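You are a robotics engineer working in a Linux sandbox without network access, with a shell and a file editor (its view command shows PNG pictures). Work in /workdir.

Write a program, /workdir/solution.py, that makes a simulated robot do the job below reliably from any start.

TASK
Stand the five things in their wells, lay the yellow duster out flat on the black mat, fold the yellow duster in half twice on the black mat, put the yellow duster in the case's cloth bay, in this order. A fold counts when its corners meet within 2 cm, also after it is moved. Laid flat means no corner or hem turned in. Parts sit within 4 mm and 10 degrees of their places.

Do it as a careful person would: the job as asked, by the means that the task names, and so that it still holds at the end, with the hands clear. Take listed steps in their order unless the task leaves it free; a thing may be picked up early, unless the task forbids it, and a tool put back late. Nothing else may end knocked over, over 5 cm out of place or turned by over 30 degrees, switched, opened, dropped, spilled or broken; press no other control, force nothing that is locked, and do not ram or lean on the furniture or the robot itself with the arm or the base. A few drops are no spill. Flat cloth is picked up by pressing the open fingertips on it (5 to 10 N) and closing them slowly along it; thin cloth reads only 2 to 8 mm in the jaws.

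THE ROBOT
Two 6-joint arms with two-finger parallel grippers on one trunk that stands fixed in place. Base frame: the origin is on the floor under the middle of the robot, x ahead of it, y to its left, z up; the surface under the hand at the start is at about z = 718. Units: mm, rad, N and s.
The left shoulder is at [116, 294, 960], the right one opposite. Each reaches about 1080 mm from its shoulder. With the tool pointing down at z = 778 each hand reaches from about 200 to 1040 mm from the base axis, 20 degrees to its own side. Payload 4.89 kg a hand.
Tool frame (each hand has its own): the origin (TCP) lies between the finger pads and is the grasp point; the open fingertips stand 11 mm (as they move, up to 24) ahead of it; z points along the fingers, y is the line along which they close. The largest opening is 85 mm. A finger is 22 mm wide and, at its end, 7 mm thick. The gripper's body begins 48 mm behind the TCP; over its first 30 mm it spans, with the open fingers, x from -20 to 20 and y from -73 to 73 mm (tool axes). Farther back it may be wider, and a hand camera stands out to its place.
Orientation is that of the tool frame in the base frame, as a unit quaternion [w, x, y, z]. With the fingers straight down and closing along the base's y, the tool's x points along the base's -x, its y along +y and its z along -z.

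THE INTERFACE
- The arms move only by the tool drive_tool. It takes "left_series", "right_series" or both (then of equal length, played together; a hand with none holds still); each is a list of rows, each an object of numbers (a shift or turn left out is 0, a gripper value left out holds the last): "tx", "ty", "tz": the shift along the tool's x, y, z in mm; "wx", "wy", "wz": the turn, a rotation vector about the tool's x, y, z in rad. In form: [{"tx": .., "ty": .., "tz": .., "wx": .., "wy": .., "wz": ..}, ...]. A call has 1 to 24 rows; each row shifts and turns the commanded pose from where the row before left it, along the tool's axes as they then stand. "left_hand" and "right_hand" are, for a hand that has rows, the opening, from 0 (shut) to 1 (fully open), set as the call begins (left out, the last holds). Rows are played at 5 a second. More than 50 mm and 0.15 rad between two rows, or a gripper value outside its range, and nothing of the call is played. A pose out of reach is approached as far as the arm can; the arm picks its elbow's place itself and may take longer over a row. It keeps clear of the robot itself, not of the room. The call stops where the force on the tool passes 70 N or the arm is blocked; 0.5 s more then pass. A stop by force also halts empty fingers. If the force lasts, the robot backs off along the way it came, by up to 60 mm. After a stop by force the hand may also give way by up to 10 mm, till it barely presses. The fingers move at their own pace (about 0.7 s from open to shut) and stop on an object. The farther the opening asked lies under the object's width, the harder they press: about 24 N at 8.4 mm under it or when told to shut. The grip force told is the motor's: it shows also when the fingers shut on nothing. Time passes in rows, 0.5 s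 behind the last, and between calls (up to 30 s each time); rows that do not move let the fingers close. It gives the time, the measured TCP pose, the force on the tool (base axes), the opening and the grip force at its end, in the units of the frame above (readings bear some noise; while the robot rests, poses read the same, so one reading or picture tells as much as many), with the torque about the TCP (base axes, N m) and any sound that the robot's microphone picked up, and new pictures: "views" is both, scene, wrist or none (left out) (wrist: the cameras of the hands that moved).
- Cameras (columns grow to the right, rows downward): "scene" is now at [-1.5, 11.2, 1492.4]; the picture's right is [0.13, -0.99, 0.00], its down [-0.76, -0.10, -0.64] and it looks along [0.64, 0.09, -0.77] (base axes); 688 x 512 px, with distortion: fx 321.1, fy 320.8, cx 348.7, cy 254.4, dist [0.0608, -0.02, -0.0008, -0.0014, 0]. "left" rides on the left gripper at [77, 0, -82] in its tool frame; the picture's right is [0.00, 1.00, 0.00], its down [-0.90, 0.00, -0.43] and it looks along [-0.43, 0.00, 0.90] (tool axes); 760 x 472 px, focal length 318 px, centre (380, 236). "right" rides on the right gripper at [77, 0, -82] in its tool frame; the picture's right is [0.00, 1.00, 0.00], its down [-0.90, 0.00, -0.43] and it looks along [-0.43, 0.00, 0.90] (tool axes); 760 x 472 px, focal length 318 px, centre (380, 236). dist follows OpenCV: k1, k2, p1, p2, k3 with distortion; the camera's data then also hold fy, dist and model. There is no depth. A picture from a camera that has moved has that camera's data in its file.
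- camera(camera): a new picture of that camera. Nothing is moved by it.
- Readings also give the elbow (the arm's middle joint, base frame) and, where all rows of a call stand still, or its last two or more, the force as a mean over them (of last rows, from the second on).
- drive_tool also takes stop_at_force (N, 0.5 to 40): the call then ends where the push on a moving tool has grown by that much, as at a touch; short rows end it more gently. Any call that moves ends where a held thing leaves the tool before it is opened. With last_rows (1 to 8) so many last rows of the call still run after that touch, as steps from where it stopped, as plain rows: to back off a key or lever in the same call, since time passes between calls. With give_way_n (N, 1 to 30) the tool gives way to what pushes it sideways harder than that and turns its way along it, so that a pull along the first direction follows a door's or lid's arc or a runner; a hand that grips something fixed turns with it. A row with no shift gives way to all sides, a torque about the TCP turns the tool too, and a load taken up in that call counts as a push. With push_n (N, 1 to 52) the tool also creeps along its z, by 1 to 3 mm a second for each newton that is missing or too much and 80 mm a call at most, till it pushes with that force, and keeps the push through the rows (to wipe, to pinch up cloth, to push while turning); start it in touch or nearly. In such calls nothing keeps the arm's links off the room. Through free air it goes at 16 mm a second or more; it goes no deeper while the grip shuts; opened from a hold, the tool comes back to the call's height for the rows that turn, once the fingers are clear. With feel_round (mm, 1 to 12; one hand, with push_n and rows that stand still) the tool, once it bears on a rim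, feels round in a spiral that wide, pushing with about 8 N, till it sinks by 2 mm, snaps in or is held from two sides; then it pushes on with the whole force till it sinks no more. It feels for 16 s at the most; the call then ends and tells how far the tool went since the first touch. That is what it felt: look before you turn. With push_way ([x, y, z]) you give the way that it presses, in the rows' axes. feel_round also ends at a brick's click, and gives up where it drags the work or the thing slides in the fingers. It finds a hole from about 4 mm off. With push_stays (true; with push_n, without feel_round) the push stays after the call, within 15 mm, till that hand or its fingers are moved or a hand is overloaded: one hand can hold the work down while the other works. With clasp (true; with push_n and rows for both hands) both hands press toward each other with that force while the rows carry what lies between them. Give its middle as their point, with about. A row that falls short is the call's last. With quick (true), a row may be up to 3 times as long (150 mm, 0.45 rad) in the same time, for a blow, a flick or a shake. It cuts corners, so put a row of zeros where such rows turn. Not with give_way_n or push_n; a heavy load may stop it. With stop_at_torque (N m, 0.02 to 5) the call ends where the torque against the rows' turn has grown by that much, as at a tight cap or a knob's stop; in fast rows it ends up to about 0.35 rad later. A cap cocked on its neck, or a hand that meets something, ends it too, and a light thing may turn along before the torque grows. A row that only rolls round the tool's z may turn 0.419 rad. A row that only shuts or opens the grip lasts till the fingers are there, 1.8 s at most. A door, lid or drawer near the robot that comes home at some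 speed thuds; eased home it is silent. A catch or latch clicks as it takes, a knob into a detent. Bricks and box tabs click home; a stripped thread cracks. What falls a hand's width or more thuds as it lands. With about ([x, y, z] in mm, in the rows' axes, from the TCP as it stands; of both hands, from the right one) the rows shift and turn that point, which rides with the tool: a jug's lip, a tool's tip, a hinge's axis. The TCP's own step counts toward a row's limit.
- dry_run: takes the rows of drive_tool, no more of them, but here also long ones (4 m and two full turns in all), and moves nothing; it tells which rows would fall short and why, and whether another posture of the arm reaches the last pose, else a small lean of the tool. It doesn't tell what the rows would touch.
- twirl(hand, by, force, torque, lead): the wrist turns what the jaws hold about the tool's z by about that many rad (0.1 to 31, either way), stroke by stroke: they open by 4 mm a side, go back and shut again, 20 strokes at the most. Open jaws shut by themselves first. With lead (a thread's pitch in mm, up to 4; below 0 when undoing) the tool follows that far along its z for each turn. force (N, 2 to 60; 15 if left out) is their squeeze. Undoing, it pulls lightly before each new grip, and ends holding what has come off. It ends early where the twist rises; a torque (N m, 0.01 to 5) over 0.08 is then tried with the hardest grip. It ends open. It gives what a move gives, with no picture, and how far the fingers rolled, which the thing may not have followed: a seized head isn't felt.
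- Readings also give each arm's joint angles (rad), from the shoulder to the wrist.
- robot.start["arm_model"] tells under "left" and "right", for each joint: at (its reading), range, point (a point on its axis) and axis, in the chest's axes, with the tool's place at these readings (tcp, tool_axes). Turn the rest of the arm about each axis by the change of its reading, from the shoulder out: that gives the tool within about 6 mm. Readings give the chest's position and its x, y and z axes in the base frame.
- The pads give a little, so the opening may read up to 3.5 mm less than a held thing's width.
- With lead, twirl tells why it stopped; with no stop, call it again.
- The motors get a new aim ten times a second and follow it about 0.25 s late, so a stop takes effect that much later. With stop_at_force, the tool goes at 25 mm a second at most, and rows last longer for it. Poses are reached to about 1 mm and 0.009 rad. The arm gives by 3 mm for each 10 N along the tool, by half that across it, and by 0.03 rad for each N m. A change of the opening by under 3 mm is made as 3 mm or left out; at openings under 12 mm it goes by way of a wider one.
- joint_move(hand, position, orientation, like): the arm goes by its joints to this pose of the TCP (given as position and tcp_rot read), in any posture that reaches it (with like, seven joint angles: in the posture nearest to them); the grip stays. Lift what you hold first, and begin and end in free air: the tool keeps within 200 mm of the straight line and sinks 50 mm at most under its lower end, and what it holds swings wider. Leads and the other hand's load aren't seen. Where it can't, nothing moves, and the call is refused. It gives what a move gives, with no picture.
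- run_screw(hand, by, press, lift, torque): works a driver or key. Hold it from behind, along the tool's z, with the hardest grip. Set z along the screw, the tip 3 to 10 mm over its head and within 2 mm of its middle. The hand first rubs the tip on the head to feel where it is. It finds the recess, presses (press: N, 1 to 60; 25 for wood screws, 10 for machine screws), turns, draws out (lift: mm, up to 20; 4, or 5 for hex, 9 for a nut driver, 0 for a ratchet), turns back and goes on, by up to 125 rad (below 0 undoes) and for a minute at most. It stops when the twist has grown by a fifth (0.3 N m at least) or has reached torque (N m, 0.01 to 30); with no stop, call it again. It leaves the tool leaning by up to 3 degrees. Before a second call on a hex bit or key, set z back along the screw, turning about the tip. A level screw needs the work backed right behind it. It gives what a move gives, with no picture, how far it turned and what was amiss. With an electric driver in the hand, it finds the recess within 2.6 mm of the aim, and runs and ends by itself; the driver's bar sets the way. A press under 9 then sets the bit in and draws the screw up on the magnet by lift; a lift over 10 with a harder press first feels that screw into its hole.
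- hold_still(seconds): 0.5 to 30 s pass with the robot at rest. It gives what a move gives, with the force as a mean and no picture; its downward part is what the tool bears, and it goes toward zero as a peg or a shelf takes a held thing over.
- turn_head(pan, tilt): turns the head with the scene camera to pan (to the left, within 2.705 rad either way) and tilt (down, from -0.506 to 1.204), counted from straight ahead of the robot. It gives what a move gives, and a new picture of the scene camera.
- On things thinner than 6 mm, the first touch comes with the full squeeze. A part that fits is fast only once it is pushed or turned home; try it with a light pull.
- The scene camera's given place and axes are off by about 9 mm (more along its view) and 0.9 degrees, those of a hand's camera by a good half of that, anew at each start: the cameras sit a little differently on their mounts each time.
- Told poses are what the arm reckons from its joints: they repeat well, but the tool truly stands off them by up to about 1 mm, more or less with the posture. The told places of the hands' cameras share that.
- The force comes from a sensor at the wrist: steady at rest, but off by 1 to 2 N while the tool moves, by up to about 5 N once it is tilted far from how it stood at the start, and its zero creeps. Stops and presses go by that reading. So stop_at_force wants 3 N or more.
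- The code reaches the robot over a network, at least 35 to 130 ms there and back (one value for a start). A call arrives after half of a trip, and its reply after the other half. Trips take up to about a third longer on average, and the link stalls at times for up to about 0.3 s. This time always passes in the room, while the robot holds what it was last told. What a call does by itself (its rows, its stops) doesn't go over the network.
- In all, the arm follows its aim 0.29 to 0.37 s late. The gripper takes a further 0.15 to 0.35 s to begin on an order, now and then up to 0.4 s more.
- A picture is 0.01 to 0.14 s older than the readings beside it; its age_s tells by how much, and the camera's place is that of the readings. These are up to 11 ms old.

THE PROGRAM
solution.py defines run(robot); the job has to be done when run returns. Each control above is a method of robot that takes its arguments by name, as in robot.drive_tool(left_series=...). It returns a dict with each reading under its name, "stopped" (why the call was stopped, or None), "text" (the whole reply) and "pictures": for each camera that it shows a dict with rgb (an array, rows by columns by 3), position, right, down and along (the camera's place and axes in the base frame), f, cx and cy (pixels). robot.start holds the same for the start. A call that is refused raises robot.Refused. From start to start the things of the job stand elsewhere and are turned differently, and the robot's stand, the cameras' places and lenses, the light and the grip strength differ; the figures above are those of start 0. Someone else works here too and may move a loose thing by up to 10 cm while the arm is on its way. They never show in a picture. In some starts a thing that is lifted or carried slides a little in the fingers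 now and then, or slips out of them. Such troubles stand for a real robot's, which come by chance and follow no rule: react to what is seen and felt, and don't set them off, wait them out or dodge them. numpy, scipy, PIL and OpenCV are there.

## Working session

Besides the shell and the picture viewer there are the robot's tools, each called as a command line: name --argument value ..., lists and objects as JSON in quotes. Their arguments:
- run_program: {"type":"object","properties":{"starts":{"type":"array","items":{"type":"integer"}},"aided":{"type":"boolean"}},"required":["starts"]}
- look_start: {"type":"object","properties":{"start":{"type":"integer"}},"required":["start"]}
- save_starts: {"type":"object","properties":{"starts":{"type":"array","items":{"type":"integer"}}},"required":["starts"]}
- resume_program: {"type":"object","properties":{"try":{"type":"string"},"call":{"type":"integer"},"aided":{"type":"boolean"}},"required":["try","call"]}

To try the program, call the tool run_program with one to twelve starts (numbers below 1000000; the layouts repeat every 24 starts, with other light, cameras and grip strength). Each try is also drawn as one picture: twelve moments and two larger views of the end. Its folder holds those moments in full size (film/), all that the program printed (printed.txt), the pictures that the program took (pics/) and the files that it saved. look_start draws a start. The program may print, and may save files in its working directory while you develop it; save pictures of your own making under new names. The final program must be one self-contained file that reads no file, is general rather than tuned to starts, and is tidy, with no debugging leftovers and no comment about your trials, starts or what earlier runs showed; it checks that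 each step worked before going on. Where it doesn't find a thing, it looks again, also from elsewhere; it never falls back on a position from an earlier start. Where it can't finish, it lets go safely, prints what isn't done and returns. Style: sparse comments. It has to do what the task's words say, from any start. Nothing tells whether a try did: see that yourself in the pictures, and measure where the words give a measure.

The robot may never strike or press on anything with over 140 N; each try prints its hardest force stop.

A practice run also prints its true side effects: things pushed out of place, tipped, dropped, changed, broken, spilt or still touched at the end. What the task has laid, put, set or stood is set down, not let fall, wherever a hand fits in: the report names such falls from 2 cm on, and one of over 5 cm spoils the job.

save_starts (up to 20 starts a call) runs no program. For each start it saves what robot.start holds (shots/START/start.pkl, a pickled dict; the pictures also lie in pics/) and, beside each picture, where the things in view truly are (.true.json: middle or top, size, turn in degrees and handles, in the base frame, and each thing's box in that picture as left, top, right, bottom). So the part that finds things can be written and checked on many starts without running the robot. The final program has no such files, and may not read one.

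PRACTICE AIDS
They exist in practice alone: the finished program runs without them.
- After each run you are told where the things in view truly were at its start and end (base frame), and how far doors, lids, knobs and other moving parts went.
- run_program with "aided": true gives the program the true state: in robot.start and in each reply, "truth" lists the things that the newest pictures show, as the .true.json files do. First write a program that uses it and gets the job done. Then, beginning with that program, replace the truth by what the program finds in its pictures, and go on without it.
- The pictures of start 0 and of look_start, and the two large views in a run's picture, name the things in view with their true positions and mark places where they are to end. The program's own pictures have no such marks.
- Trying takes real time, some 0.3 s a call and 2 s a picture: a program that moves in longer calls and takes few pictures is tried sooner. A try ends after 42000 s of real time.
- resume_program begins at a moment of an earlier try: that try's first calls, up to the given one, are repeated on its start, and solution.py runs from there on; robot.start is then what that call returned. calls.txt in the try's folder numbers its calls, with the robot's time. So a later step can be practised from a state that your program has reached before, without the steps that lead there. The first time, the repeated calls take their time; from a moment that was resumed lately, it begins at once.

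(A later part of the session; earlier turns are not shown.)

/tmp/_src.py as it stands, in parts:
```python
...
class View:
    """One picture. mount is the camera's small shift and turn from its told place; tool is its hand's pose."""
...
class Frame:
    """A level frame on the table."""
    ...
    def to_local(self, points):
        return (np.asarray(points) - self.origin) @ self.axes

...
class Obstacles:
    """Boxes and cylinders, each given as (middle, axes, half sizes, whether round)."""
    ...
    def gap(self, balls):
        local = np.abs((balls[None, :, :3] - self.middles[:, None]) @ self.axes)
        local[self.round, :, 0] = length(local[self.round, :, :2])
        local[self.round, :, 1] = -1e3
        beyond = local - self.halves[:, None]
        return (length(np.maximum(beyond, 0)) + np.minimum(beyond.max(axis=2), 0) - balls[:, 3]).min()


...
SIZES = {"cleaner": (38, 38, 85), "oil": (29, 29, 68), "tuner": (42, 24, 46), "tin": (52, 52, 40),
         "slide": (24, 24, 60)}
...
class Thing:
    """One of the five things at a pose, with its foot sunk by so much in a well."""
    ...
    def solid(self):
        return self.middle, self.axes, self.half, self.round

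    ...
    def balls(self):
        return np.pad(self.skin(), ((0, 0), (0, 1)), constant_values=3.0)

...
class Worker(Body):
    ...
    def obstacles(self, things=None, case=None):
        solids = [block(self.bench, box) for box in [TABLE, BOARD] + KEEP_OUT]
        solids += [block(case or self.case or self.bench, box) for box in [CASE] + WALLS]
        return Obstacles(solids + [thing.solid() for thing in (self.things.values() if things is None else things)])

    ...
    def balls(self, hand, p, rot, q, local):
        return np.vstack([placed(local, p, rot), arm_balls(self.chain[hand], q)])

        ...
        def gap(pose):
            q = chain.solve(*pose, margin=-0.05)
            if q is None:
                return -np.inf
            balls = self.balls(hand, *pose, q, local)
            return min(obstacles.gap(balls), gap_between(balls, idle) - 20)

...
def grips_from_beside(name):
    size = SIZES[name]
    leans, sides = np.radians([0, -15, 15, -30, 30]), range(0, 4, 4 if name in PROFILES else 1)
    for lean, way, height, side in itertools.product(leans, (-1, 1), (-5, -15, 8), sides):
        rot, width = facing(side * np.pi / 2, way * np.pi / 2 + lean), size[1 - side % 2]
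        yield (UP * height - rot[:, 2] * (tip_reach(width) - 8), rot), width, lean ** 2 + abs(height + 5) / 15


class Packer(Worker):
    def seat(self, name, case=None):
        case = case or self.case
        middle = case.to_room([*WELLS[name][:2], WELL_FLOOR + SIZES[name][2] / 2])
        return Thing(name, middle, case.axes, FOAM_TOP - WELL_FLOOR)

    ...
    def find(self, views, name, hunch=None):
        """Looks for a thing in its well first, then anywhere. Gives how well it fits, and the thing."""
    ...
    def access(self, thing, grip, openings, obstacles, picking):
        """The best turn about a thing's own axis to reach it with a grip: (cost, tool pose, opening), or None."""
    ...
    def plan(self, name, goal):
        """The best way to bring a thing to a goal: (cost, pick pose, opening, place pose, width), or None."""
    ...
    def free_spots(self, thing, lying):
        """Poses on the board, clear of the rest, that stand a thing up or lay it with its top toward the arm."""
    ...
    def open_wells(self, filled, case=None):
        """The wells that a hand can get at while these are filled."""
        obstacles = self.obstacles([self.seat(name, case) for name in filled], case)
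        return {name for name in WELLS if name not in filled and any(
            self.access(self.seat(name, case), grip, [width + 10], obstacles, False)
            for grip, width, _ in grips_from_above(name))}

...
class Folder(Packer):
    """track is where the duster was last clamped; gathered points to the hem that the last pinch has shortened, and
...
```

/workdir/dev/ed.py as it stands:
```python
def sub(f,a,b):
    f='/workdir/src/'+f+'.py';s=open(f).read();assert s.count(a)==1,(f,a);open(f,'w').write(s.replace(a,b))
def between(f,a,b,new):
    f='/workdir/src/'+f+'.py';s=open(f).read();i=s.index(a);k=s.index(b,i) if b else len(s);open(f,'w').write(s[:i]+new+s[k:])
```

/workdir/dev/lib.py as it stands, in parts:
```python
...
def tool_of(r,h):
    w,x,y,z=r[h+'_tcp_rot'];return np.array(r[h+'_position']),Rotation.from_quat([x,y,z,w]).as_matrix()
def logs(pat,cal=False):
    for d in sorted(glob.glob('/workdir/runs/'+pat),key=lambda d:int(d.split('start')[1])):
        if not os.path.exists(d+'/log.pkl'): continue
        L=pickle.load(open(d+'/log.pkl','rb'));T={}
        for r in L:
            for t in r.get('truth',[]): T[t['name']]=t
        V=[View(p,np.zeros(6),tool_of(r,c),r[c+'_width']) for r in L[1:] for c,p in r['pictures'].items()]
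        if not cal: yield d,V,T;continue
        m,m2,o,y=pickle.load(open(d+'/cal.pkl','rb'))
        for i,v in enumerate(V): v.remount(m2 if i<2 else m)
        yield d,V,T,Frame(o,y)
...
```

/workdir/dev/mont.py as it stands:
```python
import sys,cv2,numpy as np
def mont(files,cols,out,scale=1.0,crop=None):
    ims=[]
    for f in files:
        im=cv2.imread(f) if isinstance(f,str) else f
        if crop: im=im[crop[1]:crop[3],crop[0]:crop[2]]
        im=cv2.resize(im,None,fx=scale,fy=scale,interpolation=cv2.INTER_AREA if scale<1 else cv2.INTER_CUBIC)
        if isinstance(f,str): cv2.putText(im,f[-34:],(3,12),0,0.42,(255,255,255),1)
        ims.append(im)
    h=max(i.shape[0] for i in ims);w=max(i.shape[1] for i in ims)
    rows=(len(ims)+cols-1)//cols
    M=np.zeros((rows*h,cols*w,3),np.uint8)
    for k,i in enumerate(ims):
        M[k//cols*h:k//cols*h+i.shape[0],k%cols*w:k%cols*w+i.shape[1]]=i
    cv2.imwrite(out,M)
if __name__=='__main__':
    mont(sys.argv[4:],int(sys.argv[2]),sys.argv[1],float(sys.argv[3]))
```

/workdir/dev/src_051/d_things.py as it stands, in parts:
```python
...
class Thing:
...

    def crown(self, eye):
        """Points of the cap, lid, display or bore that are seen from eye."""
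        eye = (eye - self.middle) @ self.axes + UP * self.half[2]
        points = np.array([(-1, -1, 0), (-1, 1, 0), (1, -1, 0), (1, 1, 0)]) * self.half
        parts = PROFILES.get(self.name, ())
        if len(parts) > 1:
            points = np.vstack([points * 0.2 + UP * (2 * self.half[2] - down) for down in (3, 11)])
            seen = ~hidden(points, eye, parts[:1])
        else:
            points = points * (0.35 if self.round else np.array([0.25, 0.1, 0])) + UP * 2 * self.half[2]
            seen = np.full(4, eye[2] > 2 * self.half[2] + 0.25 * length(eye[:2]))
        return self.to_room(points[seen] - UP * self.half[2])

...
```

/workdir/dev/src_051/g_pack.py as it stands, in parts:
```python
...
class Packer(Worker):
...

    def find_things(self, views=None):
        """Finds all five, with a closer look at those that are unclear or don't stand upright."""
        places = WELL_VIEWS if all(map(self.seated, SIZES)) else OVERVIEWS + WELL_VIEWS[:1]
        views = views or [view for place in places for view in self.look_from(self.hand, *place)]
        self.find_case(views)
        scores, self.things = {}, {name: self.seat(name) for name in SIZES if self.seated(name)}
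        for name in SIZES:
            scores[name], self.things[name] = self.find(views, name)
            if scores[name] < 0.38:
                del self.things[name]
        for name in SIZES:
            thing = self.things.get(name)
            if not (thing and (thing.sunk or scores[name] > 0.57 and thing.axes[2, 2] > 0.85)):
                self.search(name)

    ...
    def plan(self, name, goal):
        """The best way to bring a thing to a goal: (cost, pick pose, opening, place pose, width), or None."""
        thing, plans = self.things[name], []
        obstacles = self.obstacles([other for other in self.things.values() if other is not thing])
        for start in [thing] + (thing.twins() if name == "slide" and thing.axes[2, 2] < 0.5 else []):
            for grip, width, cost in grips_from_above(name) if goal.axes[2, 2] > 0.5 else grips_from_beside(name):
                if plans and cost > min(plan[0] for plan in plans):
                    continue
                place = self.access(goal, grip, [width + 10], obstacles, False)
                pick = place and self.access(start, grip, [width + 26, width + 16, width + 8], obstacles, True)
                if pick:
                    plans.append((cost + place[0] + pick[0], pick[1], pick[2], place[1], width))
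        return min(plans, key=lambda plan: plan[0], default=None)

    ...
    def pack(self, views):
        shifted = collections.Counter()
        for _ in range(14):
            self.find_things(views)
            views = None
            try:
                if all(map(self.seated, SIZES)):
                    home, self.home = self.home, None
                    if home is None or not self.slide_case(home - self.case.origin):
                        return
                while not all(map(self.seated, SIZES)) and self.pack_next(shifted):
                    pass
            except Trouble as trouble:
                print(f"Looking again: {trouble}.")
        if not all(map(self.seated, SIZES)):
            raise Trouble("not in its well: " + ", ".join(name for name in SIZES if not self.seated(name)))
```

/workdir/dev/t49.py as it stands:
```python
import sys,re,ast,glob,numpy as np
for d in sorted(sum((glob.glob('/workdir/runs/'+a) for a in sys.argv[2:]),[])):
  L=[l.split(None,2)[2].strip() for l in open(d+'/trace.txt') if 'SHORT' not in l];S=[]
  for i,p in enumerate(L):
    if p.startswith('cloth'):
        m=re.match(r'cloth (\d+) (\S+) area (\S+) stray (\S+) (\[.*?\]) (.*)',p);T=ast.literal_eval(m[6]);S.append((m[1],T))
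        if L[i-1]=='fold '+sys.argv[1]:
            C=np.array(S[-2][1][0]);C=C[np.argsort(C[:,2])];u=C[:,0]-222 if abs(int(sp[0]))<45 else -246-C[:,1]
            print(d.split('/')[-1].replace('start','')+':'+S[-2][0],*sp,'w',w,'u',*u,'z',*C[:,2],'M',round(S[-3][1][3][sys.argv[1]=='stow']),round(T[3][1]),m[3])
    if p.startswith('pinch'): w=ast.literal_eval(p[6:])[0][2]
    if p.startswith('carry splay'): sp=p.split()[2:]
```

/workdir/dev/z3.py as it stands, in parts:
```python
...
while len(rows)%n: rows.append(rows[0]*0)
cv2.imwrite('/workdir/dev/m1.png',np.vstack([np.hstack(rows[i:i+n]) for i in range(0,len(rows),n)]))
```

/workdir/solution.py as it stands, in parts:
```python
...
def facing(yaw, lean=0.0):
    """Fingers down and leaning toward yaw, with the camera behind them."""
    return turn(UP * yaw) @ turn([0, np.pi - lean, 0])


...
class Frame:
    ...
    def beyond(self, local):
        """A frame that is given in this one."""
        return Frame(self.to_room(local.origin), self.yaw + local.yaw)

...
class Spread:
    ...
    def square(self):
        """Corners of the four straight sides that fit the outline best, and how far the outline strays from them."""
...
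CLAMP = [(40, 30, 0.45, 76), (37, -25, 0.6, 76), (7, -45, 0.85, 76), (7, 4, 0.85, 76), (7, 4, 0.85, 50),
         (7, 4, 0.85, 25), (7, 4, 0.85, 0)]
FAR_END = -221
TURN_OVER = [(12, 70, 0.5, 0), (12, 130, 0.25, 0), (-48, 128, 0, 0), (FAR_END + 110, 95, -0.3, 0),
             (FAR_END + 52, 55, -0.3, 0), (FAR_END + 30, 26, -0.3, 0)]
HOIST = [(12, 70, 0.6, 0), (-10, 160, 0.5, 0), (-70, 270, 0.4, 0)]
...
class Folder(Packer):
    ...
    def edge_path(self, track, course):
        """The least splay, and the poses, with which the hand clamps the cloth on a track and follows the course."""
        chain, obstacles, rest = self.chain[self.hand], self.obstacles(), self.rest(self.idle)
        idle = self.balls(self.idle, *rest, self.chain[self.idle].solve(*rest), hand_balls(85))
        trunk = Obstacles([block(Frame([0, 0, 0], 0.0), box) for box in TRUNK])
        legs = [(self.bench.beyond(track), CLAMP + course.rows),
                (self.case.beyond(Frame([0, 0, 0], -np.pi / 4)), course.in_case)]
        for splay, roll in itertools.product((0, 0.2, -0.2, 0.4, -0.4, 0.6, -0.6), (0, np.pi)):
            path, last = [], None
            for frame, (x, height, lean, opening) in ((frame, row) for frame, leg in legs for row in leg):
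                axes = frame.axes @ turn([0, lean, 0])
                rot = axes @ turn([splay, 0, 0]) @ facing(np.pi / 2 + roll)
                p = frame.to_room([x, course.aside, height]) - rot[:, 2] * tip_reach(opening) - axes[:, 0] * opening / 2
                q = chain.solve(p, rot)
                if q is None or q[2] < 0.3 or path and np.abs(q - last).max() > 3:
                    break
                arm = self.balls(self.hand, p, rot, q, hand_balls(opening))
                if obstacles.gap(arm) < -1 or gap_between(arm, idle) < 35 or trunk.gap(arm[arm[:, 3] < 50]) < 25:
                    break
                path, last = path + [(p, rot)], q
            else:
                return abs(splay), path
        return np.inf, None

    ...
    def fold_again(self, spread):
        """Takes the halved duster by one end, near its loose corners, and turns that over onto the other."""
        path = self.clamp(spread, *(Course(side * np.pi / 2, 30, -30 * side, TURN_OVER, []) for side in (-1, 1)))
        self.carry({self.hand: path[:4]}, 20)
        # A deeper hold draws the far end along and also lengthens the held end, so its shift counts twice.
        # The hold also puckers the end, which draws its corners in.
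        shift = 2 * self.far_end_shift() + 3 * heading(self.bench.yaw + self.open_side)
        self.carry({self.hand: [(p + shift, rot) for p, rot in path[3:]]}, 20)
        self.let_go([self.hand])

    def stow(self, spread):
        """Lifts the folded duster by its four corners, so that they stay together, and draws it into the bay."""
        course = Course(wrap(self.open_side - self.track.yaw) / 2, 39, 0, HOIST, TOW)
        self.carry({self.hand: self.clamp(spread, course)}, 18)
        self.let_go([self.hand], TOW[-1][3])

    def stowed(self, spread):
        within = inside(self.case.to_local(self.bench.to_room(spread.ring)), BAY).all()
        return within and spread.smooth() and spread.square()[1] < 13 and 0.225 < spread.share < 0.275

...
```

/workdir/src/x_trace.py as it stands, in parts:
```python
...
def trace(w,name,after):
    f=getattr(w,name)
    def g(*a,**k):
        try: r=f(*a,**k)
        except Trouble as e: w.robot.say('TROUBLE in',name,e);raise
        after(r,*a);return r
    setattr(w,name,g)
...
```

```bash
cd /workdir && sed -n 60,80p dev/lib.py; cat dev/t21.py | head -30; cat > dev/t53.py <<'E'
from lib import *
D=pickle.load(open('/workdir/runs/088_start4012/log2.pkl','rb'))
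class R: pass
r=R();r.start=D['start'];w=Folder(r);w.mount=D['mount'];w.bench=w.case=Frame(*D['bench']);w.white=D['white'];w.hand='left';w.idle='right'
rs=[x for x in D['log'] if 80<x['n']<=92]
V=[View(p,D['mount'][c],tool_of(x,c),x[c+'_width']) for x in rs for c,p in x['pictures'].items()]
for n in SIZES: s,w.things[n]=w.find(V,n);print(n,s,w.bench.to_local(w.things[n].middle),w.things[n].axes[:,2]@w.bench.axes)
pickle.dump({n:(t.middle,t.axes,t.sunk) for n,t in w.things.items()},open('/tmp/th.pkl','wb'))
print(w.bench.to_local(w.chain['left'].base))
cv2.imwrite('/workdir/dev/m1.png',V[-1].rgb[...,::-1])
E
cd dev && python t53.py
```

```text
    D=pickle.load(open('/workdir/runs/%s/log2.pkl'%run,'rb'))
    class R: pass
    r=R();r.start=D['start'];w=Folder(r);w.bench=w.case=Frame(*D['bench']);w.mount=D['mount'];w.white=D['white'];w.hand=D['hand'];w.idle=HANDS[w.hand=='left']
    rs=[r for r in D['log'] if r.get('k')==k];w.reading=rs[-1]
    return w,[View(p,D['mount'][c],tool_of(r,c),r[c+'_width']) for r in rs for c,p in r['pictures'].items() if c!='scene'][-3:]
exec(open('/workdir/dev/lib.py').read())
class R: pass
def mk(n):
    r=R();r.start=start(n);w=Folder(r);w.bench=w.case=true_frame(truth(n));w.hand,w.idle=sorted(HANDS, key=lambda h: length(w.bench.to_room([-180,0,0]) - w.chain[h].base))
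    w.things={k:w.seat(k) for k in SIZES};return w
def best(w,row,splay):
    b=-99
    for sides in((-1,1),(1,-1)):
        for P in itertools.product(*(w.hand_paths(h,s,splay,[row]) for h,s in zip(HANDS,sides))):
            b=max(b,gap_between(*[w.balls(h,*p[0],hand_balls(0)) for h,p in zip(HANDS,P)]))
    return b
if __name__=='__main__':
  W=[mk(n) for n in STARTS]
  for h in HANDS: c=W[0].chain[h];print(h,((c.points-c.base)@c.axes[1]).round())
  for name,(x,y,h,a) in dict(right=(272,0,120,90),right_b=(272,80,120,90),right_f=(272,-80,120,90),mid90=(0,40,26,90),left90=(-100,20,42,90),front=(0,-296,120,0),front_l=(-60,-296,120,0),front_r=(80,-296,120,0),mid0=(0,0,26,0)).items():
    for sp in(0.1,0.2,0.3,0.4):
        print(name,sp,np.percentile([best(w,(MAT[0]+x,MAT[1]+y,h,np.radians(a),116,0),sp) for w in W],[3,10,25,50,90]).round())
cleaner 0.6994688731465069 [-217.8   64.7   66.5] [0. 0. 1.]
oil 0.7379657675992662 [-137.29  -48.83   58.03] [-0.03  1.   -0.03]
tuner 0.8225925368637252 [  60.59 -213.63   35.87] [-0.01  0.01  1.  ]
tin 0.5358285459798486 [-215.4  -12.3   44. ] [0. 0. 1.]
slide 0.7280116304367383 [ -83.14 -251.55   31.26] [-0.   -0.01  1.  ]
[ 421.02 -755.99  241.89]
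```

View /workdir/dev/m1.png

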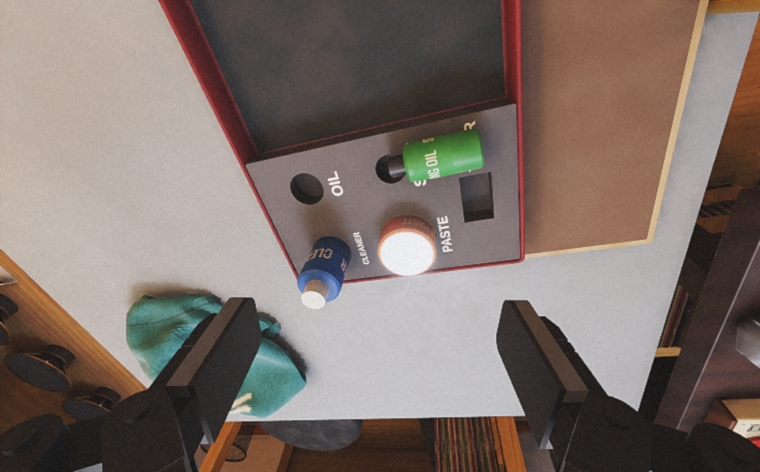

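```bash
cd /workdir/dev && cat > t54.py <<'E'
from lib import *
D=pickle.load(open('/workdir/runs/088_start4012/log2.pkl','rb'))
class R: pass
r=R();r.start=D['start'];w=Folder(r);w.mount=D['mount'];w.bench=w.case=Frame(*D['bench']);w.white=D['white'];w.hand='left';w.idle='right'
w.things={n:Thing(n,*v) for n,v in pickle.load(open('/tmp/th.pkl','rb')).items()}
t=w.things['oil'];ob=w.obstacles([o for o in w.things.values() if o is not t])
for lying in(False,True):
  for g in w.free_spots(t,lying):
    print(lying,w.bench.to_local(g.middle),g.axes[:,2],w.plan('oil',g) is not None)
for grip,width,cost in grips_from_beside('oil'):
    a=w.access(t,grip,[width+26,width+16,width+8],ob,True);print(round(cost,2),a and round(a[0],2),w.access(g,grip,[width+10],ob,False) is not None,end='; ')
print(w.open_wells(['tin','cleaner']))
E
python t54.py; tail -n 30 ../runs/088_start4012/trace.txt | cut -c1-120 | grep -v found
```

```text
False [ -25.  -185.    44.5] [0. 0. 1.] False
False [-130.  -185.    44.5] [0. 0. 1.] False
False [ -60.  -185.    44.5] [0. 0. 1.] False
False [ -95.  -185.    44.5] [0. 0. 1.] False
True [ -25.   -185.     26.49] [-1.    0.03  0.  ] True
True [-130.   -185.     26.49] [-1.   -0.07  0.  ] True
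True [ -60.   -185.     26.49] [-1.   -0.01  0.  ] True
True [ -95.   -185.     26.49] [-1.   -0.04  0.  ] True
0.0 0.68 True; 0.67 0.57 True; 0.87 1.02 True; 0.0 0.6 True; 0.67 0.49 True; 0.87 0.94 True; 0.07 0.72 True; 0.74 0.69 True; 0.94 0.76 True; 0.07 None True; 0.74 None True; 0.94 None True; 0.07 None True; 0.74 None True; 0.94 None True; 0.07 0.64 True; 0.74 0.62 True; 0.94 0.68 True; 0.27 1.04 True; 0.94 0.98 False; 1.14 1.12 True; 0.27 None True; 0.94 None True; 1.14 None False; 0.27 None True; 0.94 None True; 1.14 None False; 0.27 0.96 False; 0.94 0.91 False; 1.14 1.04 False; {'slide', 'oil', 'tuner'}
381 t716/780 lowered True [-0.3, 0.3, 0.4] [-0.9  0.3  4.8]
409 t769/833 picked slide lean 24 open 50 23.7 held [9.3, 0.2, 26.6] [-23.3, 0.2]
412 t773/840 in_hand [9.3, -0.0, 27.3] [-23.3, 0.1] err [0.1, 0.1, 0.2] 1
414 t775/844    STOP row 4 (left hand): the force on the tool changed by as much [0.7, -0.1, -5.2] [0.1, 0.9, -0.2] [0.7
414 t776/844 lowered True [0.0, 0.0, 0.2] [ 0.1  0.9 -0.2]
442 t828/898 picked slide lean 24 open 50 23.0 held [9.6, 0.7, 26.7] [-23.5, 0.0]
445 t832/906 in_hand [9.6, 0.0, 27.8] [-23.4, -0.0] err [0.1, 0.3, 0.8] 0
447 t835/910 lowered True [0.3, 0.2, 0.2] [-0.9  0.7  5.1]
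475 t888/963 picked slide lean 24 open 50 23.0 held [9.6, -0.0, 26.9] [-23.3, 0.1]
478 t892/971 in_hand [9.5, 0.0, 27.8] [-23.1, 0.0] err [-0.1, 0.5, 0.2] 0
480 t895/974 lowered True [0.3, -0.8, 0.5] [-0.6  0.3  3.9]
484 t902/980 end
```

```bash
cd /workdir && python - <<'E'
exec(open('dev/ed.py').read())
sub('g_pack','''        thing, plans = self.things[name], []
        obstacles = self.obstacles([other for other in self.things.values() if other is not thing])
''','''        thing, plans = self.things[name], []
        others = [other for other in self.things.values() if other is not thing]
        if any(goal.meets(other) or other.meets(goal) for other in others):
            return None
        obstacles = self.obstacles(others)
''')
sub('d_things','''    def crown(self, eye):''','''    def meets(self, other):
        return Obstacles([self.solid()]).gap(other.balls()) < 0

    def crown(self, eye):''')
sub('g_pack','for _ in range(14):','for _ in range(20):')
E
cd dev; cat >> t54.py <<'E'
print({n:w.plan(n,w.seat(n)) is not None for n in('slide','oil','tuner')})
S={n:w.seat(n) for n in SIZES};print([(a,b) for a in S for b in S if a!=b and S[a].meets(S[b])])
E
python t54.py | tail -n 2; cd ..; python dev/t49.py stow '088*' 2>&1 | tail -n 30; cat dev/ct.sh; cat dev/z2.py
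```

```text
{'slide': False, 'oil': False, 'tuner': True}
[]
088_4006:9 0 0 w 5.1 u 35 34 37 31 z -6 -3 1 5 M 10 12 0.225
088_4006:19 0 0 w 4.8 u 31 31 37 26 z -4 -1 3 12 M 16 19 0.240
088_4009:9 1 0 w 5.0 u 33 31 37 28 z -3 5 6 10 M 11 15 0.253
088_4011:8 -2 0 w 4.9 u 24 29 18 29 z -8 0 11 11 M 19 24 0.249
088_4013:12 -88 23 w 4.9 u 27 33 25 22 z -5 -3 -2 4 M 18 21 0.263
088_4014:7 0 0 w 4.7 u 29 36 28 28 z -5 -4 -2 3 M 11 20 0.254
#!/bin/bash
cd /workdir; for d in runs/$1; do echo; echo -n "${d#runs/}: "; python - $d <<'PY'
import sys,re,ast
on=False;last=''
for l in open(sys.argv[1]+'/trace.txt'):
    p=l.split(None,2)[2].strip();o=''
    if p.startswith('cloth'):
        on=True;m=re.match(r'cloth (\d+) (\S+) area (\S+) stray (\S+) (\[.*?\]) (.*)',p);T=ast.literal_eval(m[6]) or (0,0,0,(0,0));a=float(m[3])
        neat=m[2]!='None' or a>.93 or float(m[4])<14 or prev=='fold' if 'prev' in dir() else False
        o=' #%s:%d'%(m[1],a*100)+(('F%s s%.0f'%(m[2][0],float(m[4]))+(' z%s'%max(c[2] for c in T[0]) if a>.8 else ' M%.0f'%T[3][a<.33])) if neat else '')
    elif p.startswith('pinch'): o=' <'+','.join(str(x[2]) for x in ast.literal_eval(p[6:]))+'>'
    elif p.startswith('draw'): o={'90':'N','180':'W','-90':'S','0':'E'}[p.split()[1]];o=o.lower() if p.split()[2]=='-1' else o
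    elif p.startswith('fold'): o=p.split()[1].upper().replace('FOLD_','')
    elif p.startswith('carry aimed'): o=' aim'+p[12:].split(' [[')[0].replace(' ','')
    elif p.startswith('end'): o=' end '+l.split()[1]
    elif on and not p.startswith('carry'):
        if 'TROUBLE in send' in p and 'send' in last: break
        last+=p;o=' {%s %s}'%(l.split()[0],p[:70])
    prev=p.split()[0];print(o,end='')
PY
done
exec(open('/workdir/dev/lib.py').read())
# z2.py cols scale half run:k ...
cols,k,half=int(sys.argv[1]),float(sys.argv[2]),int(sys.argv[3]);ims=[]
for a in sys.argv[4:]:
    run,n=a.split(':');run=run.replace('_','_start')
    for name,V,F,white,T in logs2(run):
        if name==a:
            C=F.to_local(T['own_corners']);m=F.to_local(T['centre']);v=V()[min(1,len(V())-1)]
            t=np.arange(-half,half,1/k);im=v.sample(v.rgb.astype(np.float32),F.grid(m[0]+t,m[1]-t,5))
            im=np.uint8(np.clip((im-60)*255/(np.percentile(im[...,0],99)-60),0,255))[...,::-1].copy()
            for i,c in enumerate(C):
                u=(int((c[0]-m[0]+half)*k),int((m[1]-c[1]+half)*k));cv2.circle(im,u,3,[(0,0,255),(255,0,0),(255,0,255),(255,255,0)][i],-1)
            cv2.putText(im,a+' z'+str(C[:,2].round().astype(int)),(3,13),0,.45,(255,255,255));ims.append(im)
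while len(ims)%cols: ims.append(ims[0]*0)
cv2.imwrite('/workdir/dev/m1.png',np.vstack([np.hstack(ims[i:i+cols]) for i in range(0,len(ims),cols)]))
```

```bash
cd /workdir && cat dev/t49.py; cat dev/fe.py; python dev/fe.py '08[678]_*' 2
```

```text
import sys,re,ast,glob,numpy as np
for d in sorted(sum((glob.glob('/workdir/runs/'+a) for a in sys.argv[2:]),[])):
  L=[l.split(None,2)[2].strip() for l in open(d+'/trace.txt') if 'SHORT' not in l];S=[]
  for i,p in enumerate(L):
    if p.startswith('cloth'):
        m=re.match(r'cloth (\d+) (\S+) area (\S+) stray (\S+) (\[.*?\]) (.*)',p);T=ast.literal_eval(m[6]);S.append((m[1],T))
        if L[i-1]=='fold '+sys.argv[1]:
            C=np.array(S[-2][1][0]);C=C[np.argsort(C[:,2])];u=C[:,0]-222 if abs(int(sp[0]))<45 else -246-C[:,1]
            print(d.split('/')[-1].replace('start','')+':'+S[-2][0],*sp,'w',w,'u',*u,'z',*C[:,2],'M',round(S[-3][1][3][sys.argv[1]=='stow']),round(T[3][1]),m[3])
    if p.startswith('pinch'): w=ast.literal_eval(p[6:])[0][2]
    if p.startswith('carry splay'): sp=p.split()[2:]
import sys,re,ast,glob,numpy as np
for d in sorted(glob.glob('/workdir/runs/'+sys.argv[1])):
  print(d.split('start')[1])
  for l in open(d+'/trace.txt'):
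    p=l.split(None,2)[2].strip()
    if p.startswith('cloth'):
        m=re.match(r'cloth (\d+) (\S+) area (\S+) stray (\S+) (\[.*?\]) (.*)',p);T=ast.literal_eval(m[6])
        if T and m[2] in sys.argv[2]: print(' ',l.split()[0],'#'+m[1],'F'+m[2],m[5].replace(' ',''),str(T[0]).replace(' ','').replace('],[',' ')[2:-2],'t',T[2])
4000
  220 #6 F2 [162,163,161,164] 36,-18,3 35,-16,4 40,-19,13 34,-25,1 t 18
  264 #8 F2 [158,155,160,161] -290,-52,20 -289,-53,21 -291,-53,23 -292,-54,18 t 36
4001
  293 #10 F2 [163,162,161,160] 2,-58,6 3,-57,4 -1,-54,1 14,-53,17 t 17
  346 #12 F2 [159,155,159,162] -283,-45,26 -284,-47,24 -286,-48,18 -288,-33,35 t 35
4002
  230 #6 F2 [160,159,160,165] 10,-55,3 6,-53,1 15,-58,14 10,-59,11 t 15
4003
  347 #12 F2 [162,164,159,160] -81,-42,23 -79,-38,2 -82,-36,6 -83,-37,7 t 23
  397 #14 F2 [155,158,161,159] -284,-41,32 -288,-41,19 -284,-44,21 -281,-42,22 t 42
4004
4005
  322 #9 F2 [163,161,165,162] 5,-58,3 5,-55,1 5,-59,15 5,-59,14 t 16
  375 #11 F2 [159,156,157,162] -285,-56,20 -285,-54,18 -283,-52,29 -282,-55,28 t 32
4006
  272 #7 F2 [162,160,160,158] 8,-56,20 7,-59,2 1,-56,1 75,38,9 t 23
  553 #22 F2 [162,160,162,161] 0,-32,1 5,-35,11 -1,-36,13 16,-36,14 t 18
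4007
  261 #7 F2 [163,159,163,161] 4,-58,2 6,-55,0 3,-60,5 4,-58,3 t 14
  469 #16 F2 [160,160,160,157] 16,-59,3 16,-56,0 23,-57,12 21,-55,12 t 18
  521 #18 F2 [154,158,162,160] -280,-54,29 -295,-50,17 -279,-41,40 -280,-45,40 t 40
4008
  250 #6 F2 [165,161,166,162] 2,-60,3 5,-59,1 1,-61,6 1,-63,4 t 15
  302 #8 F2 [154,156,162,160] -284,-46,20 -282,-46,18 -284,-44,27 -282,-46,23 t 31
4009
  256 #8 F2 [161,160,164,158] 4,-49,8 2,-39,8 5,-56,3 7,-53,1 t 29
  654 #28 F2 [160,160,164,156] 4,-40,5 16,-23,23 3,-56,3 3,-55,1 t 28
  703 #30 F2 [159,151,154,160] -269,-48,22 -302,-47,31 -266,-53,18 -283,-40,18 t 37
4010
  229 #6 F2 [166,160,165,161] 0,-17,4 1,-14,2 -7,-20,15 -9,-20,14 t 20
  280 #8 F2 [158,158,161,159] -278,-53,21 -275,-55,19 -282,-53,30 -279,-57,29 t 35
4011
  295 #10 F2 [166,160,160,160] 1,-33,1 3,-36,13 -5,-38,2 1,-38,3 t 20
  567 #24 F2 [164,159,161,157] -7,-56,13 3,-56,12 0,-54,5 7,-56,17 t 26
4006
  285 #8 F2 [165,161,160,156] -9,-58,7 -2,-62,3 -4,-61,1 -2,-56,9 t 23
  511 #18 F2 [166,162,159,157] -4,-39,1 -2,-30,13 -12,-37,5 -1,-42,2 t 23
4009
  257 #8 F2 [167,161,155,154] -11,-37,8 -1,-40,6 -6,-37,3 -3,-31,11 t 36
  306 #10 F2 [152,159,162,159] -296,-38,28 -293,-33,24 -293,-35,19 -301,-28,30 t 39
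4011
  232 #7 F2 [165,159,159,171] 10,-68,7 9,-64,1 12,-53,13 -1,-54,13 t 25
4012
4013
  324 #11 F2 [165,162,161,166] -186,-17,3 -192,-33,3 -189,-29,1 -177,-24,7 t 21
  377 #13 F2 [165,160,162,158] -304,-43,36 -296,-33,30 -296,-39,22 -306,-34,39 t 42
4014
  215 #6 F2 [167,161,157,157] -16,-38,2 -5,-39,2 -7,-36,1 -5,-37,6 t 27
  267 #8 F2 [158,152,160,162] -290,-37,22 -285,-35,20 -282,-38,18 -295,-25,24 t 41
```

```bash
cd /workdir && ls runs/088_start4006; ls runs | tail -n 130 | tr '\n' ' '; echo; grep -l "TURN_OVER\|FLIP" runs/*/printed.txt | wc -l; for f in $(grep -l "TURN_OVER\|FLIP" runs/*/printed.txt); do echo $f; head -c 420 $f; echo; done | head -60
```

```text
calls.txt
film
film.png
log2.pkl
pics
printed.txt
solution.py
trace.txt
026_start36 027_start100 027_start101 027_start102 027_start103 027_start104 027_start105 027_start106 027_start107 027_start110 027_start117 027_start118 027_start119 030_start106 031_start100 031_start103 031_start104 031_start107 031_start118 031_start119 031_start2005 031_start2009 031_start2011 031_start2021 031_start2024 031_start2028 032_start106 033_start106 034_start106 035_start106 036_start106 037_start100 037_start1001 037_start1002 037_start1004 037_start1006 037_start1008 037_start107 037_start119 037_start2005 037_start2013 037_start2016 037_start2021 038_start1008 039_start1008 040_start1008 041_start1008 042_start1008 043_start1008 044_start1008 045_start1008 046_start1008 047_start1008 048_start1008 049_start1008 050_start1008 051_start1002 051_start1004 051_start1006 051_start119 051_start2021 051_start3000 051_start3001 051_start3002 051_start3003 051_start3004 051_start3005 051_start47 052_start3002 053_start3003 054_start3003 055_start3003 056_start3003 057_start3003 058_start3003 059_start3003 060_start3003 061_start3003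 062_start3003 063_start3003 064_start3003 065_start3003 066_start3003 067_start3003 068_start3003 069_start3003 070_start3003 071_start3003 072_start3003 073_start11 073_start3006 073_start3007 073_start3008 073_start3009 073_start5 074_start3008 075_start3008 076_start3008 077_start3006 078_start3006 079_start11 079_start13 079_start19 079_start3006 079_start3008 079_start5 080_start5 081_start13 082_start5 083_start13 084_start5 085_start13 086_start4000 086_start4001 086_start4002 086_start4003 086_start4004 086_start4005 087_start4006 087_start4007 087_start4008 087_start4009 087_start4010 087_start4011 088_start4006 088_start4009 088_start4011 088_start4012 088_start4013 088_start4014 
0
```

```bash
cd /workdir && for d in runs/0[5-8]*; do t=$(grep -A2 "^TURN_OVER" $d/solution.py | grep -v "^[A-SU-Z#]\|^TOW" | tr -d ' \n' | cut -c1-230); [ "$t" != "$last" ] && echo "$d $t"; last=$t; done; for n in 05[3-9] 06 07[0-2] 07[4-8]; do for d in runs/${n}*; do echo -n "${d#runs/}: "; head -n 1 $d/printed.txt | cut -c1-210 | tr -d '\n'; grep END $d/printed.txt | sed 's/.*\]\] / /' | tr -d '\n'; echo; done; done
```

```text
runs/070_start3003 TURN_OVER=[(600,70,0.5,0),(600,130,0.25,0),(540,128,0,0),(FAR_END+95,95,-0.2,0),(FAR_END+52,55,-0.2,0),(FAR_END+34,26,-0.2,0)]
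runs/071_start3003 TURN_OVER=[(12,70,0.6,0),(12,130,0.25,0),(-48,128,0,0),(FAR_END+110,95,-0.3,0),(FAR_END+52,55,-0.3,0),(FAR_END+34,26,-0.3,0)]
runs/073_start11 TURN_OVER=[(12,70,0.5,0),(12,130,0.25,0),(-48,128,0,0),(FAR_END+110,95,-0.3,0),(FAR_END+56,55,-0.3,0),(FAR_END+36,26,-0.3,0)]
runs/077_start3006 TURN_OVER=[(12,60,0.35,0),(0,125,0,0),(-60,125,-0.2,0),(FAR_END+110,95,-0.8,0),(FAR_END+50,45,-0.95,0),(FAR_END+25,18,-0.95,0)]
runs/078_start3006 TURN_OVER=[(12,70,0.5,0),(10,130,0.2,0),(-50,128,0,0),(FAR_END+110,95,-0.3,0),(FAR_END+54,55,-0.3,0),(FAR_END+32,26,-0.3,0)]
runs/079_start11 TURN_OVER=[(12,70,0.5,0),(12,130,0.25,0),(-48,128,0,0),(FAR_END+110,95,-0.3,0),(FAR_END+52,55,-0.3,0),(FAR_END+30,26,-0.3,0)]
runs/085_start13 TURN_OVER=[(12,70,0.5,0),(12,130,0.25,0),(-48,128,0,0),(FAR_END+113,95,-0.3,0),(FAR_END+55,55,-0.3,0),(FAR_END+33,26,-0.3,0)]
runs/087_start4006 TURN_OVER=[(12,70,0.5,0),(12,130,0.25,0),(-48,128,0,0),(FAR_END+110,95,-0.3,0),(FAR_END+52,55,-0.3,0),(FAR_END+30,26,-0.3,0)]
053_start3003: [[208, -80, 2], [210, -79, 0], [528, -74, 1], [524, -76, 4]]
054_start3003: 0 80 8 1 w 4.4 8.3 gathered [115, 97] [59, 58, -39, -56]
055_start3003: 051_start3003 84,10,(81,78,-74,68,60,-50,38,25,13,0),-0.5
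056_start3003: 051_start3003 84,25,(81,78,-74,68,60,-50,38,25,13,0),-0.5
057_start3003: 051_start3003 64,25,(61,58,-54,48,-40,28,13,0),-0.5
058_start3003: 051_start3003 84,10,(81,78,-74,68,60,-50,38,25,13,0),-0.5
059_start3003: 051_start3003 84,10,(81,78,-74,68,60,-50,38,25,13,0),-0.3 [10.1, 20.9]
060_start3003: 051_start3003 84,25,(81,78,-74,68,60,-50,38,25,13,0),-0.3 [14.6, 37.2]
061_start3003: 051_start3003 64,25,(61,58,-54,48,-40,28,13,0),-0.3 [15.3, 21.8]
062_start3003: 051_start3003 50,10,(47,44,-41,37,32,-26,20,13,0),-0.3,18 [5.1, 9.2]
063_start3003: 051_start3003 62,12,(59,56,-52,47,41,-34,27,20,13,0),-0.3,14 [10.5, 64.6]
064_start3003: 051_start3003 40,12,(37,34,-31,27,23,-18,13,0),-0.3,14 [29.7, 126.2]
065_start3003: 051_start3003 56,10,(53,50,46,-41,35,29,-23,0),-0.3,20,-2 [23.6, 36.2]
066_start3003: 051_start3003 56,10,(53,50,46,-41,35,29,-23,0),-0.3,20,3 [11.4, 76.2]
067_start3003: 051_start3003 56,10,(53,50,46,-41,35,-28,0),-0.3,20,-7 [32.0, 78.0]
068_start3003: [[301, -2, 2], [302, -1, 0], [609, -2, -17], [611, -3, -9]]
069_start3003: 051_start3003 28,26,-0.2 [3.7, 9.4]
070_start3003: 051_start3003 [('fold_again',0),('stow',)] [5.9, 14.6] [8.2, 10.5]
071_start3003: 051_start3003 [[(5,-46,.85),(5,-36,.85),(16,-16,.85),(12,4,.85)],[(5,-46,.85),(5,-36,.85),(20,-12,.85),(16,4,.85)],[(5,-50,1.1),(5,-28,1.1),(14,-6,1.1),(12,4,1.1)]]
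072_start3003: 051_start3003 [[(5,-46,.85),(5,-36,.85),(16,-16,.85),(12,4,.85)],[(5,-46,.85),(5,-36,.85),(20,-12,.85),(16,4,.85)],[(7,-46,.85),(7,4,.85)]]
074_start3008: 073_start3008 1
075_start3008: 073_start3008 1
076_start3008: 073_start3008 1
077_start3006: 073_start3006 [('fold_again',),('pat',),('stow',)] [6.5, 18.5] [6.2, 16.9] [11.0, 31.5]
078_start3006: 073_start3006 [('fold_again',),('stow',)] [3.7, 14.8] [14.0, 17.1]
```

```bash
cd /workdir && cat dev/z3.py; python dev/z2.py 4 1.2 110 086_4001:10.5 086_4002:6.5 086_4005:9.5 087_4008:6.5 086_4001:12.5 086_4002:8 086_4005:11.5 087_4008:8.5
```

```text
exec(open('/workdir/dev/lib.py').read())
# z3.py size half what run:k ... raw crops of the three views around centre (c) or corners (k)
size,half,what=int(sys.argv[1]),int(sys.argv[2]),sys.argv[3];rows=[]
for a in sys.argv[4:]:
    for name,V,F,white,T in logs2(a.split(':')[0].replace('_','_start')):
        if name==a:
            for v in V():
                c=v.project(np.array(T['centre']) if what=='c' else np.mean(T['own_corners'],0));im=cv2.resize(cv2.getRectSubPix(v.rgb[...,::-1].copy(),(2*half,2*half),tuple(map(float,c))),(size,size),interpolation=cv2.INTER_CUBIC)
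                cv2.putText(im,a,(3,13),0,.45,(255,255,255));rows.append(im)
n=3*max(1,1300//(3*size))
while len(rows)%n: rows.append(rows[0]*0)
cv2.imwrite('/workdir/dev/m1.png',np.vstack([np.hstack(rows[i:i+n]) for i in range(0,len(rows),n)]))
```

View /workdir/dev/m1.png

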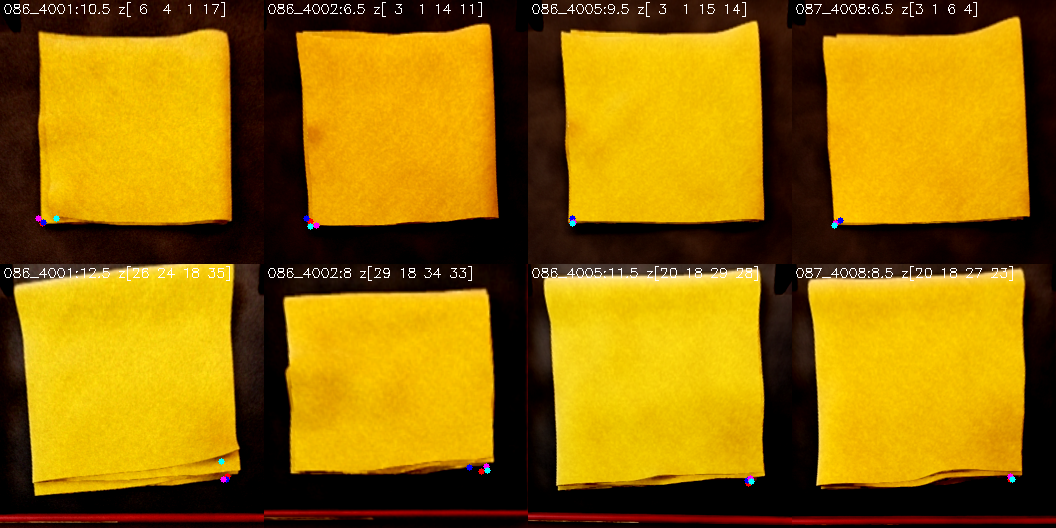

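```bash
cd /workdir && cat > dev/t55.py <<'E'
import sys,re,ast,glob,numpy as np
for d in sorted(sum((glob.glob('/workdir/runs/'+a) for a in sys.argv[1:]),[])):
  L=[l.split(None,2)[2].strip() for l in open(d+'/trace.txt') if 'SHORT' not in l];S=[]
  for i,p in enumerate(L):
    if p.startswith('cloth'):
        m=re.match(r'cloth (\d+) (\S+) area (\S+) stray (\S+) (\[.*?\]) (.*)',p);T=ast.literal_eval(m[6]);S.append((m[1],T and np.array(T[0])))
        if L[i-1]=='fold fold_again':
            A,B,C=(s[1] for s in S[-3:]);o=np.argsort(aim[:,2]>60,kind='stable')
            print(d.split('/')[-1].replace('start','')+':'+m[1],'flat',A[o,2],'F1',B[o,2],'held',aim[o[2:]].tolist(),'F2',C[o,2],T[3][1])
    if p.startswith('carry aimed'): aim=np.array(ast.literal_eval(p[p.index('[['):]))
E
python dev/t55.py '079*' '08[678]*'
```

```text
079_11:10 flat [7 0 3 0] F1 [  7   0 -14 -18] held [[-71, -69, 139], [-63, -70, 134]] F2 [ 6  0  5 10] 11.2
079_13:12 flat [14  2  5  4] F1 [ 14   2 -10 -14] held [[-58, -72, 145], [-55, -70, 133]] F2 [10  2 11 10] 14.4
079_19:10 flat [ 0  2 -9  3] F1 [  0   2 -15  -2] held [[-10, -41, 135], [-59, -65, 139]] F2 [0 2 8 6] 16.1
079_19:24 flat [0 1 8 0] F1 [  0   1 -14 -17] held [[-33, -75, 147], [-8, -51, 112]] F2 [ 0  1  6 19] 20.0
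079_3006:12 flat [ 7  4 11  9] F1 [  6   4 -11 -12] held [[-20, -58, 129], [-1, -26, 109]] F2 [4 2 7 7] 13.0
079_3008:6 flat [2 1 1 2] F1 [  2   1 -18 -10] held [[-25, -70, 141], [-101, -41, 125]] F2 [ 2  1 11 10] 18.8
079_5:7 flat [3 1 3 1] F1 [  3   1 -22 -22] held [[-14, -54, 139], [-13, -50, 140]] F2 [3 1 3 8] 15.3
086_4000:6 flat [3 1 4 1] F1 [  3   1  -4 -14] held [[-34, 73, 133], [-15, 66, 138]] F2 [ 3  1  4 13] 14.4
086_4001:10 flat [7 1 5 1] F1 [  8   1 -10 -16] held [[-26, -68, 133], [-24, -61, 135]] F2 [ 4  1  6 17] 21.9
086_4002:6 flat [2 1 1 2] F1 [  2   1 -20 -15] held [[10, -22, 122], [6, -24, 119]] F2 [ 3  1 14 11] 16.5
086_4003:12 flat [ 2 13  2 11] F1 [  2  13 -24  -4] held [[-12, -57, 122], [-47, -78, 147]] F2 [ 2  6 23  7] 21.4
086_4005:9 flat [3 1 1 2] F1 [  3   1 -19 -12] held [[3, -4, 115], [1, -11, 112]] F2 [ 3  1 15 14] 14.5
087_4006:7 flat [3 1 2 1] F1 [  3   1 -15 -16] held [[-15, -57, 124], [6, -13, 112]] F2 [ 2  1 20  9] 120.1
087_4006:22 flat [ 1 13  2  1] F1 [  1  14  -6 -11] held [[-61, -71, 145], [-17, -58, 117]] F2 [ 1 11 13 14] 21.1
087_4007:7 flat [3 0 2 4] F1 [  4   0 -21  -8] held [[-41, -75, 144], [-97, -32, 115]] F2 [2 0 5 3] 8.1
087_4007:16 flat [5 0 0 1] F1 [  5   0 -21 -18] held [[-2, -36, 130], [-9, -54, 130]] F2 [ 3  0 12 12] 13.9
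087_4008:6 flat [3 1 1 2] F1 [  3   1 -24 -14] held [[3, -45, 135], [-9, -64, 136]] F2 [3 1 6 4] 7.1
087_4009:8 flat [4 2 1 4] F1 [  4   2 -19 -11] held [[-72, -62, 143], [-90, -56, 143]] F2 [3 1 8 8] 18.4
087_4009:28 flat [5 1 1 3] F1 [  5   1 -21  -9] held [[-76, -58, 136], [-63, -52, 133]] F2 [ 3  1  5 23] 40.9
087_4010:6 flat [6 2 2 3] F1 [  6   2 -16  -9] held [[6, -28, 123], [1, -33, 121]] F2 [ 4  2 15 14] 16.8
087_4011:10 flat [1 2 1 3] F1 [  1   2 -20 -15] held [[2, -14, 111], [0, -41, 126]] F2 [ 1  3 13  2] 13.6
087_4011:24 flat [16  5  3  1] F1 [ 17   6 -12 -14] held [[-9, -50, 130], [-6, -51, 131]] F2 [12  5 13 17] 14.0
088_4006:8 flat [3 1 2 1] F1 [  3   1 -11 -12] held [[-34, -72, 146], [-32, -71, 145]] F2 [3 1 7 9] 9.6
088_4006:18 flat [1 2 1 1] F1 [ 1  2 -9 -6] held [[-33, -67, 144], [-34, -71, 147]] F2 [ 1  2 13  5] 15.8
088_4009:8 flat [8 3 2 1] F1 [  8   3 -13 -15] held [[-52, -73, 151], [-41, -70, 147]] F2 [ 6  3  8 11] 11.0
088_4011:7 flat [7 1 1 1] F1 [  6   1 -21 -17] held [[-42, -68, 142], [-41, -73, 157]] F2 [ 7  1 13 13] 19.0
088_4013:11 flat [3 1 1 1] F1 [  3   1 -19 -18] held [[-41, -73, 155], [-47, -60, 153]] F2 [3 1 3 7] 17.7
088_4014:6 flat [3 1 3 1] F1 [  3   1 -14 -12] held [[-42, -79, 145], [-39, -74, 141]] F2 [2 1 2 6] 11.4
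```

```bash
cd /workdir && python dev/z2.py 5 1.1 110 088_4006:8.5 088_4009:8.5 088_4011:7.5 088_4013:11.5 088_4014:6.5 088_4006:10 088_4009:10.5 088_4011:9 088_4013:13.5 088_4014:8.5
```

```text
(no output)
```

View /workdir/dev/m1.png

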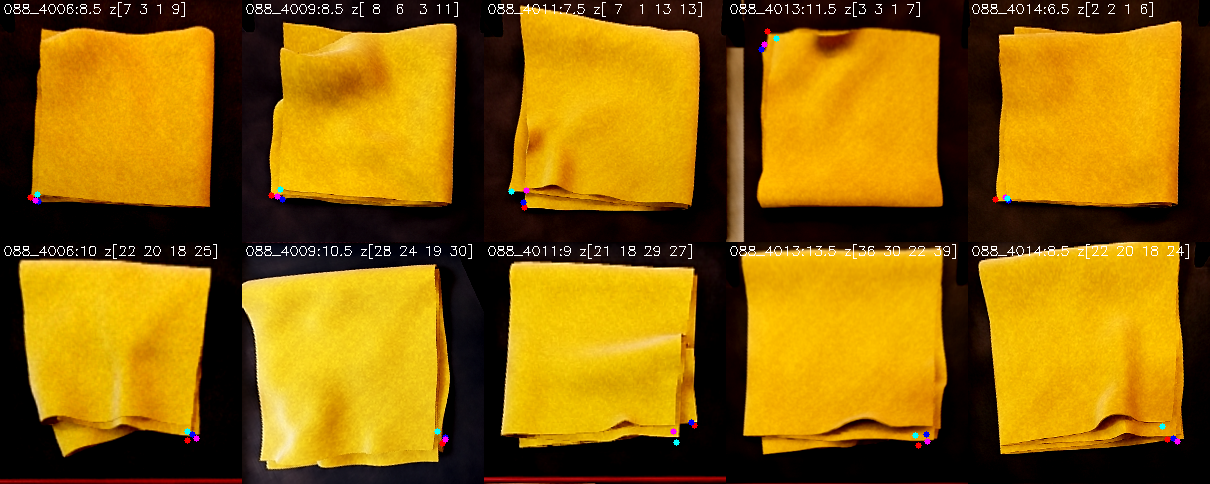

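```bash
cd /workdir && grep -A2 "^TOW\|^HOIST" runs/087_start4006/solution.py | head -8; cat dev/t45.py; python - <<'E'
exec(open('dev/ed.py').read())
sub('h_fold','''        legs = [(self.bench.beyond(track), CLAMP + course.rows),
                (self.case.beyond(Frame([0, 0, 0], -np.pi / 4)), course.in_case)]
''','''        rows = [(self.bench.beyond(track), 0, *row) for row in CLAMP + course.rows]
        rows += [(self.case.beyond(Frame([0, 0, 0], -np.pi / 4)), np.pi, *row) for row in course.in_case]
''')
sub('h_fold','''            for frame, (x, height, lean, opening) in ((frame, row) for frame, leg in legs for row in leg):
''','''            for frame, flip, x, height, lean, opening in rows:
''')
sub('h_fold','facing(np.pi / 2 + roll)','facing(np.pi / 2 + roll + flip)')
sub('h_fold','30, -30 * side, TURN_OVER','30, -13 * side, TURN_OVER')
sub('h_fold','/ 2, 39, 0, HOIST','/ 2, 45, 0, HOIST')
sub('h_fold','(FAR_END + 52, 55, -0.3, 0), (FAR_END + 30, 26, -0.3, 0)','(FAR_END + 53, 55, -0.3, 0), (FAR_END + 31, 26, -0.3, 0)')
sub('h_fold','spread.square()[1] < 13 and 0.225 < spread.share < 0.275','spread.square()[1] < 18 and 0.215 < spread.share < 0.285')
E
cd dev; (python t45.py 0 > /tmp/a0 &  python t45.py 1 > /tmp/a1; wait); tail -n 5 /tmp/a0 /tmp/a1 | cut -c1-1500
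```

```text
HOIST = [(12, 70, 0.6, 0), (-10, 160, 0.5, 0), (-70, 270, 0.4, 0)]
TOW = [(-105, 260, 0.7, 0), (-105, 228, 0.7, 0), (-30, 190, 0.6, 0), (27, 138, 0.6, 0), (54, 80, 0.5, 0),
       (77, 27, 0.45, 28)]

exec(open('/workdir/dev/t21.py').read().split('\nif __name__')[0])
import collections,types
C=collections.Counter();S=types.SimpleNamespace(share=0,middle=MAT)
for n in STARTS[int(sys.argv[1])::2]:
    w=mk(n);o=[min(w.choose_track(S,c,[])[1] for c in cs) for cs in([Course(s*np.pi/2,30,-30*s,TURN_OVER,[]) for s in(-1,1)],[Course(0,39,0,HOIST,TOW)])]
    C[tuple(x//100 for x in o)]+=1
    if max(o)>300: print(n,np.round(o),end=' ')
print(*[(float(a),float(b),c) for (a,b),c in C.items()])
==> /tmp/a0 <==
(0.0, 0.0, 40) (1.0, 1.0, 4)

==> /tmp/a1 <==
(0.0, 0.0, 42) (1.0, 2.0, 1) (1.0, 1.0, 1)
```

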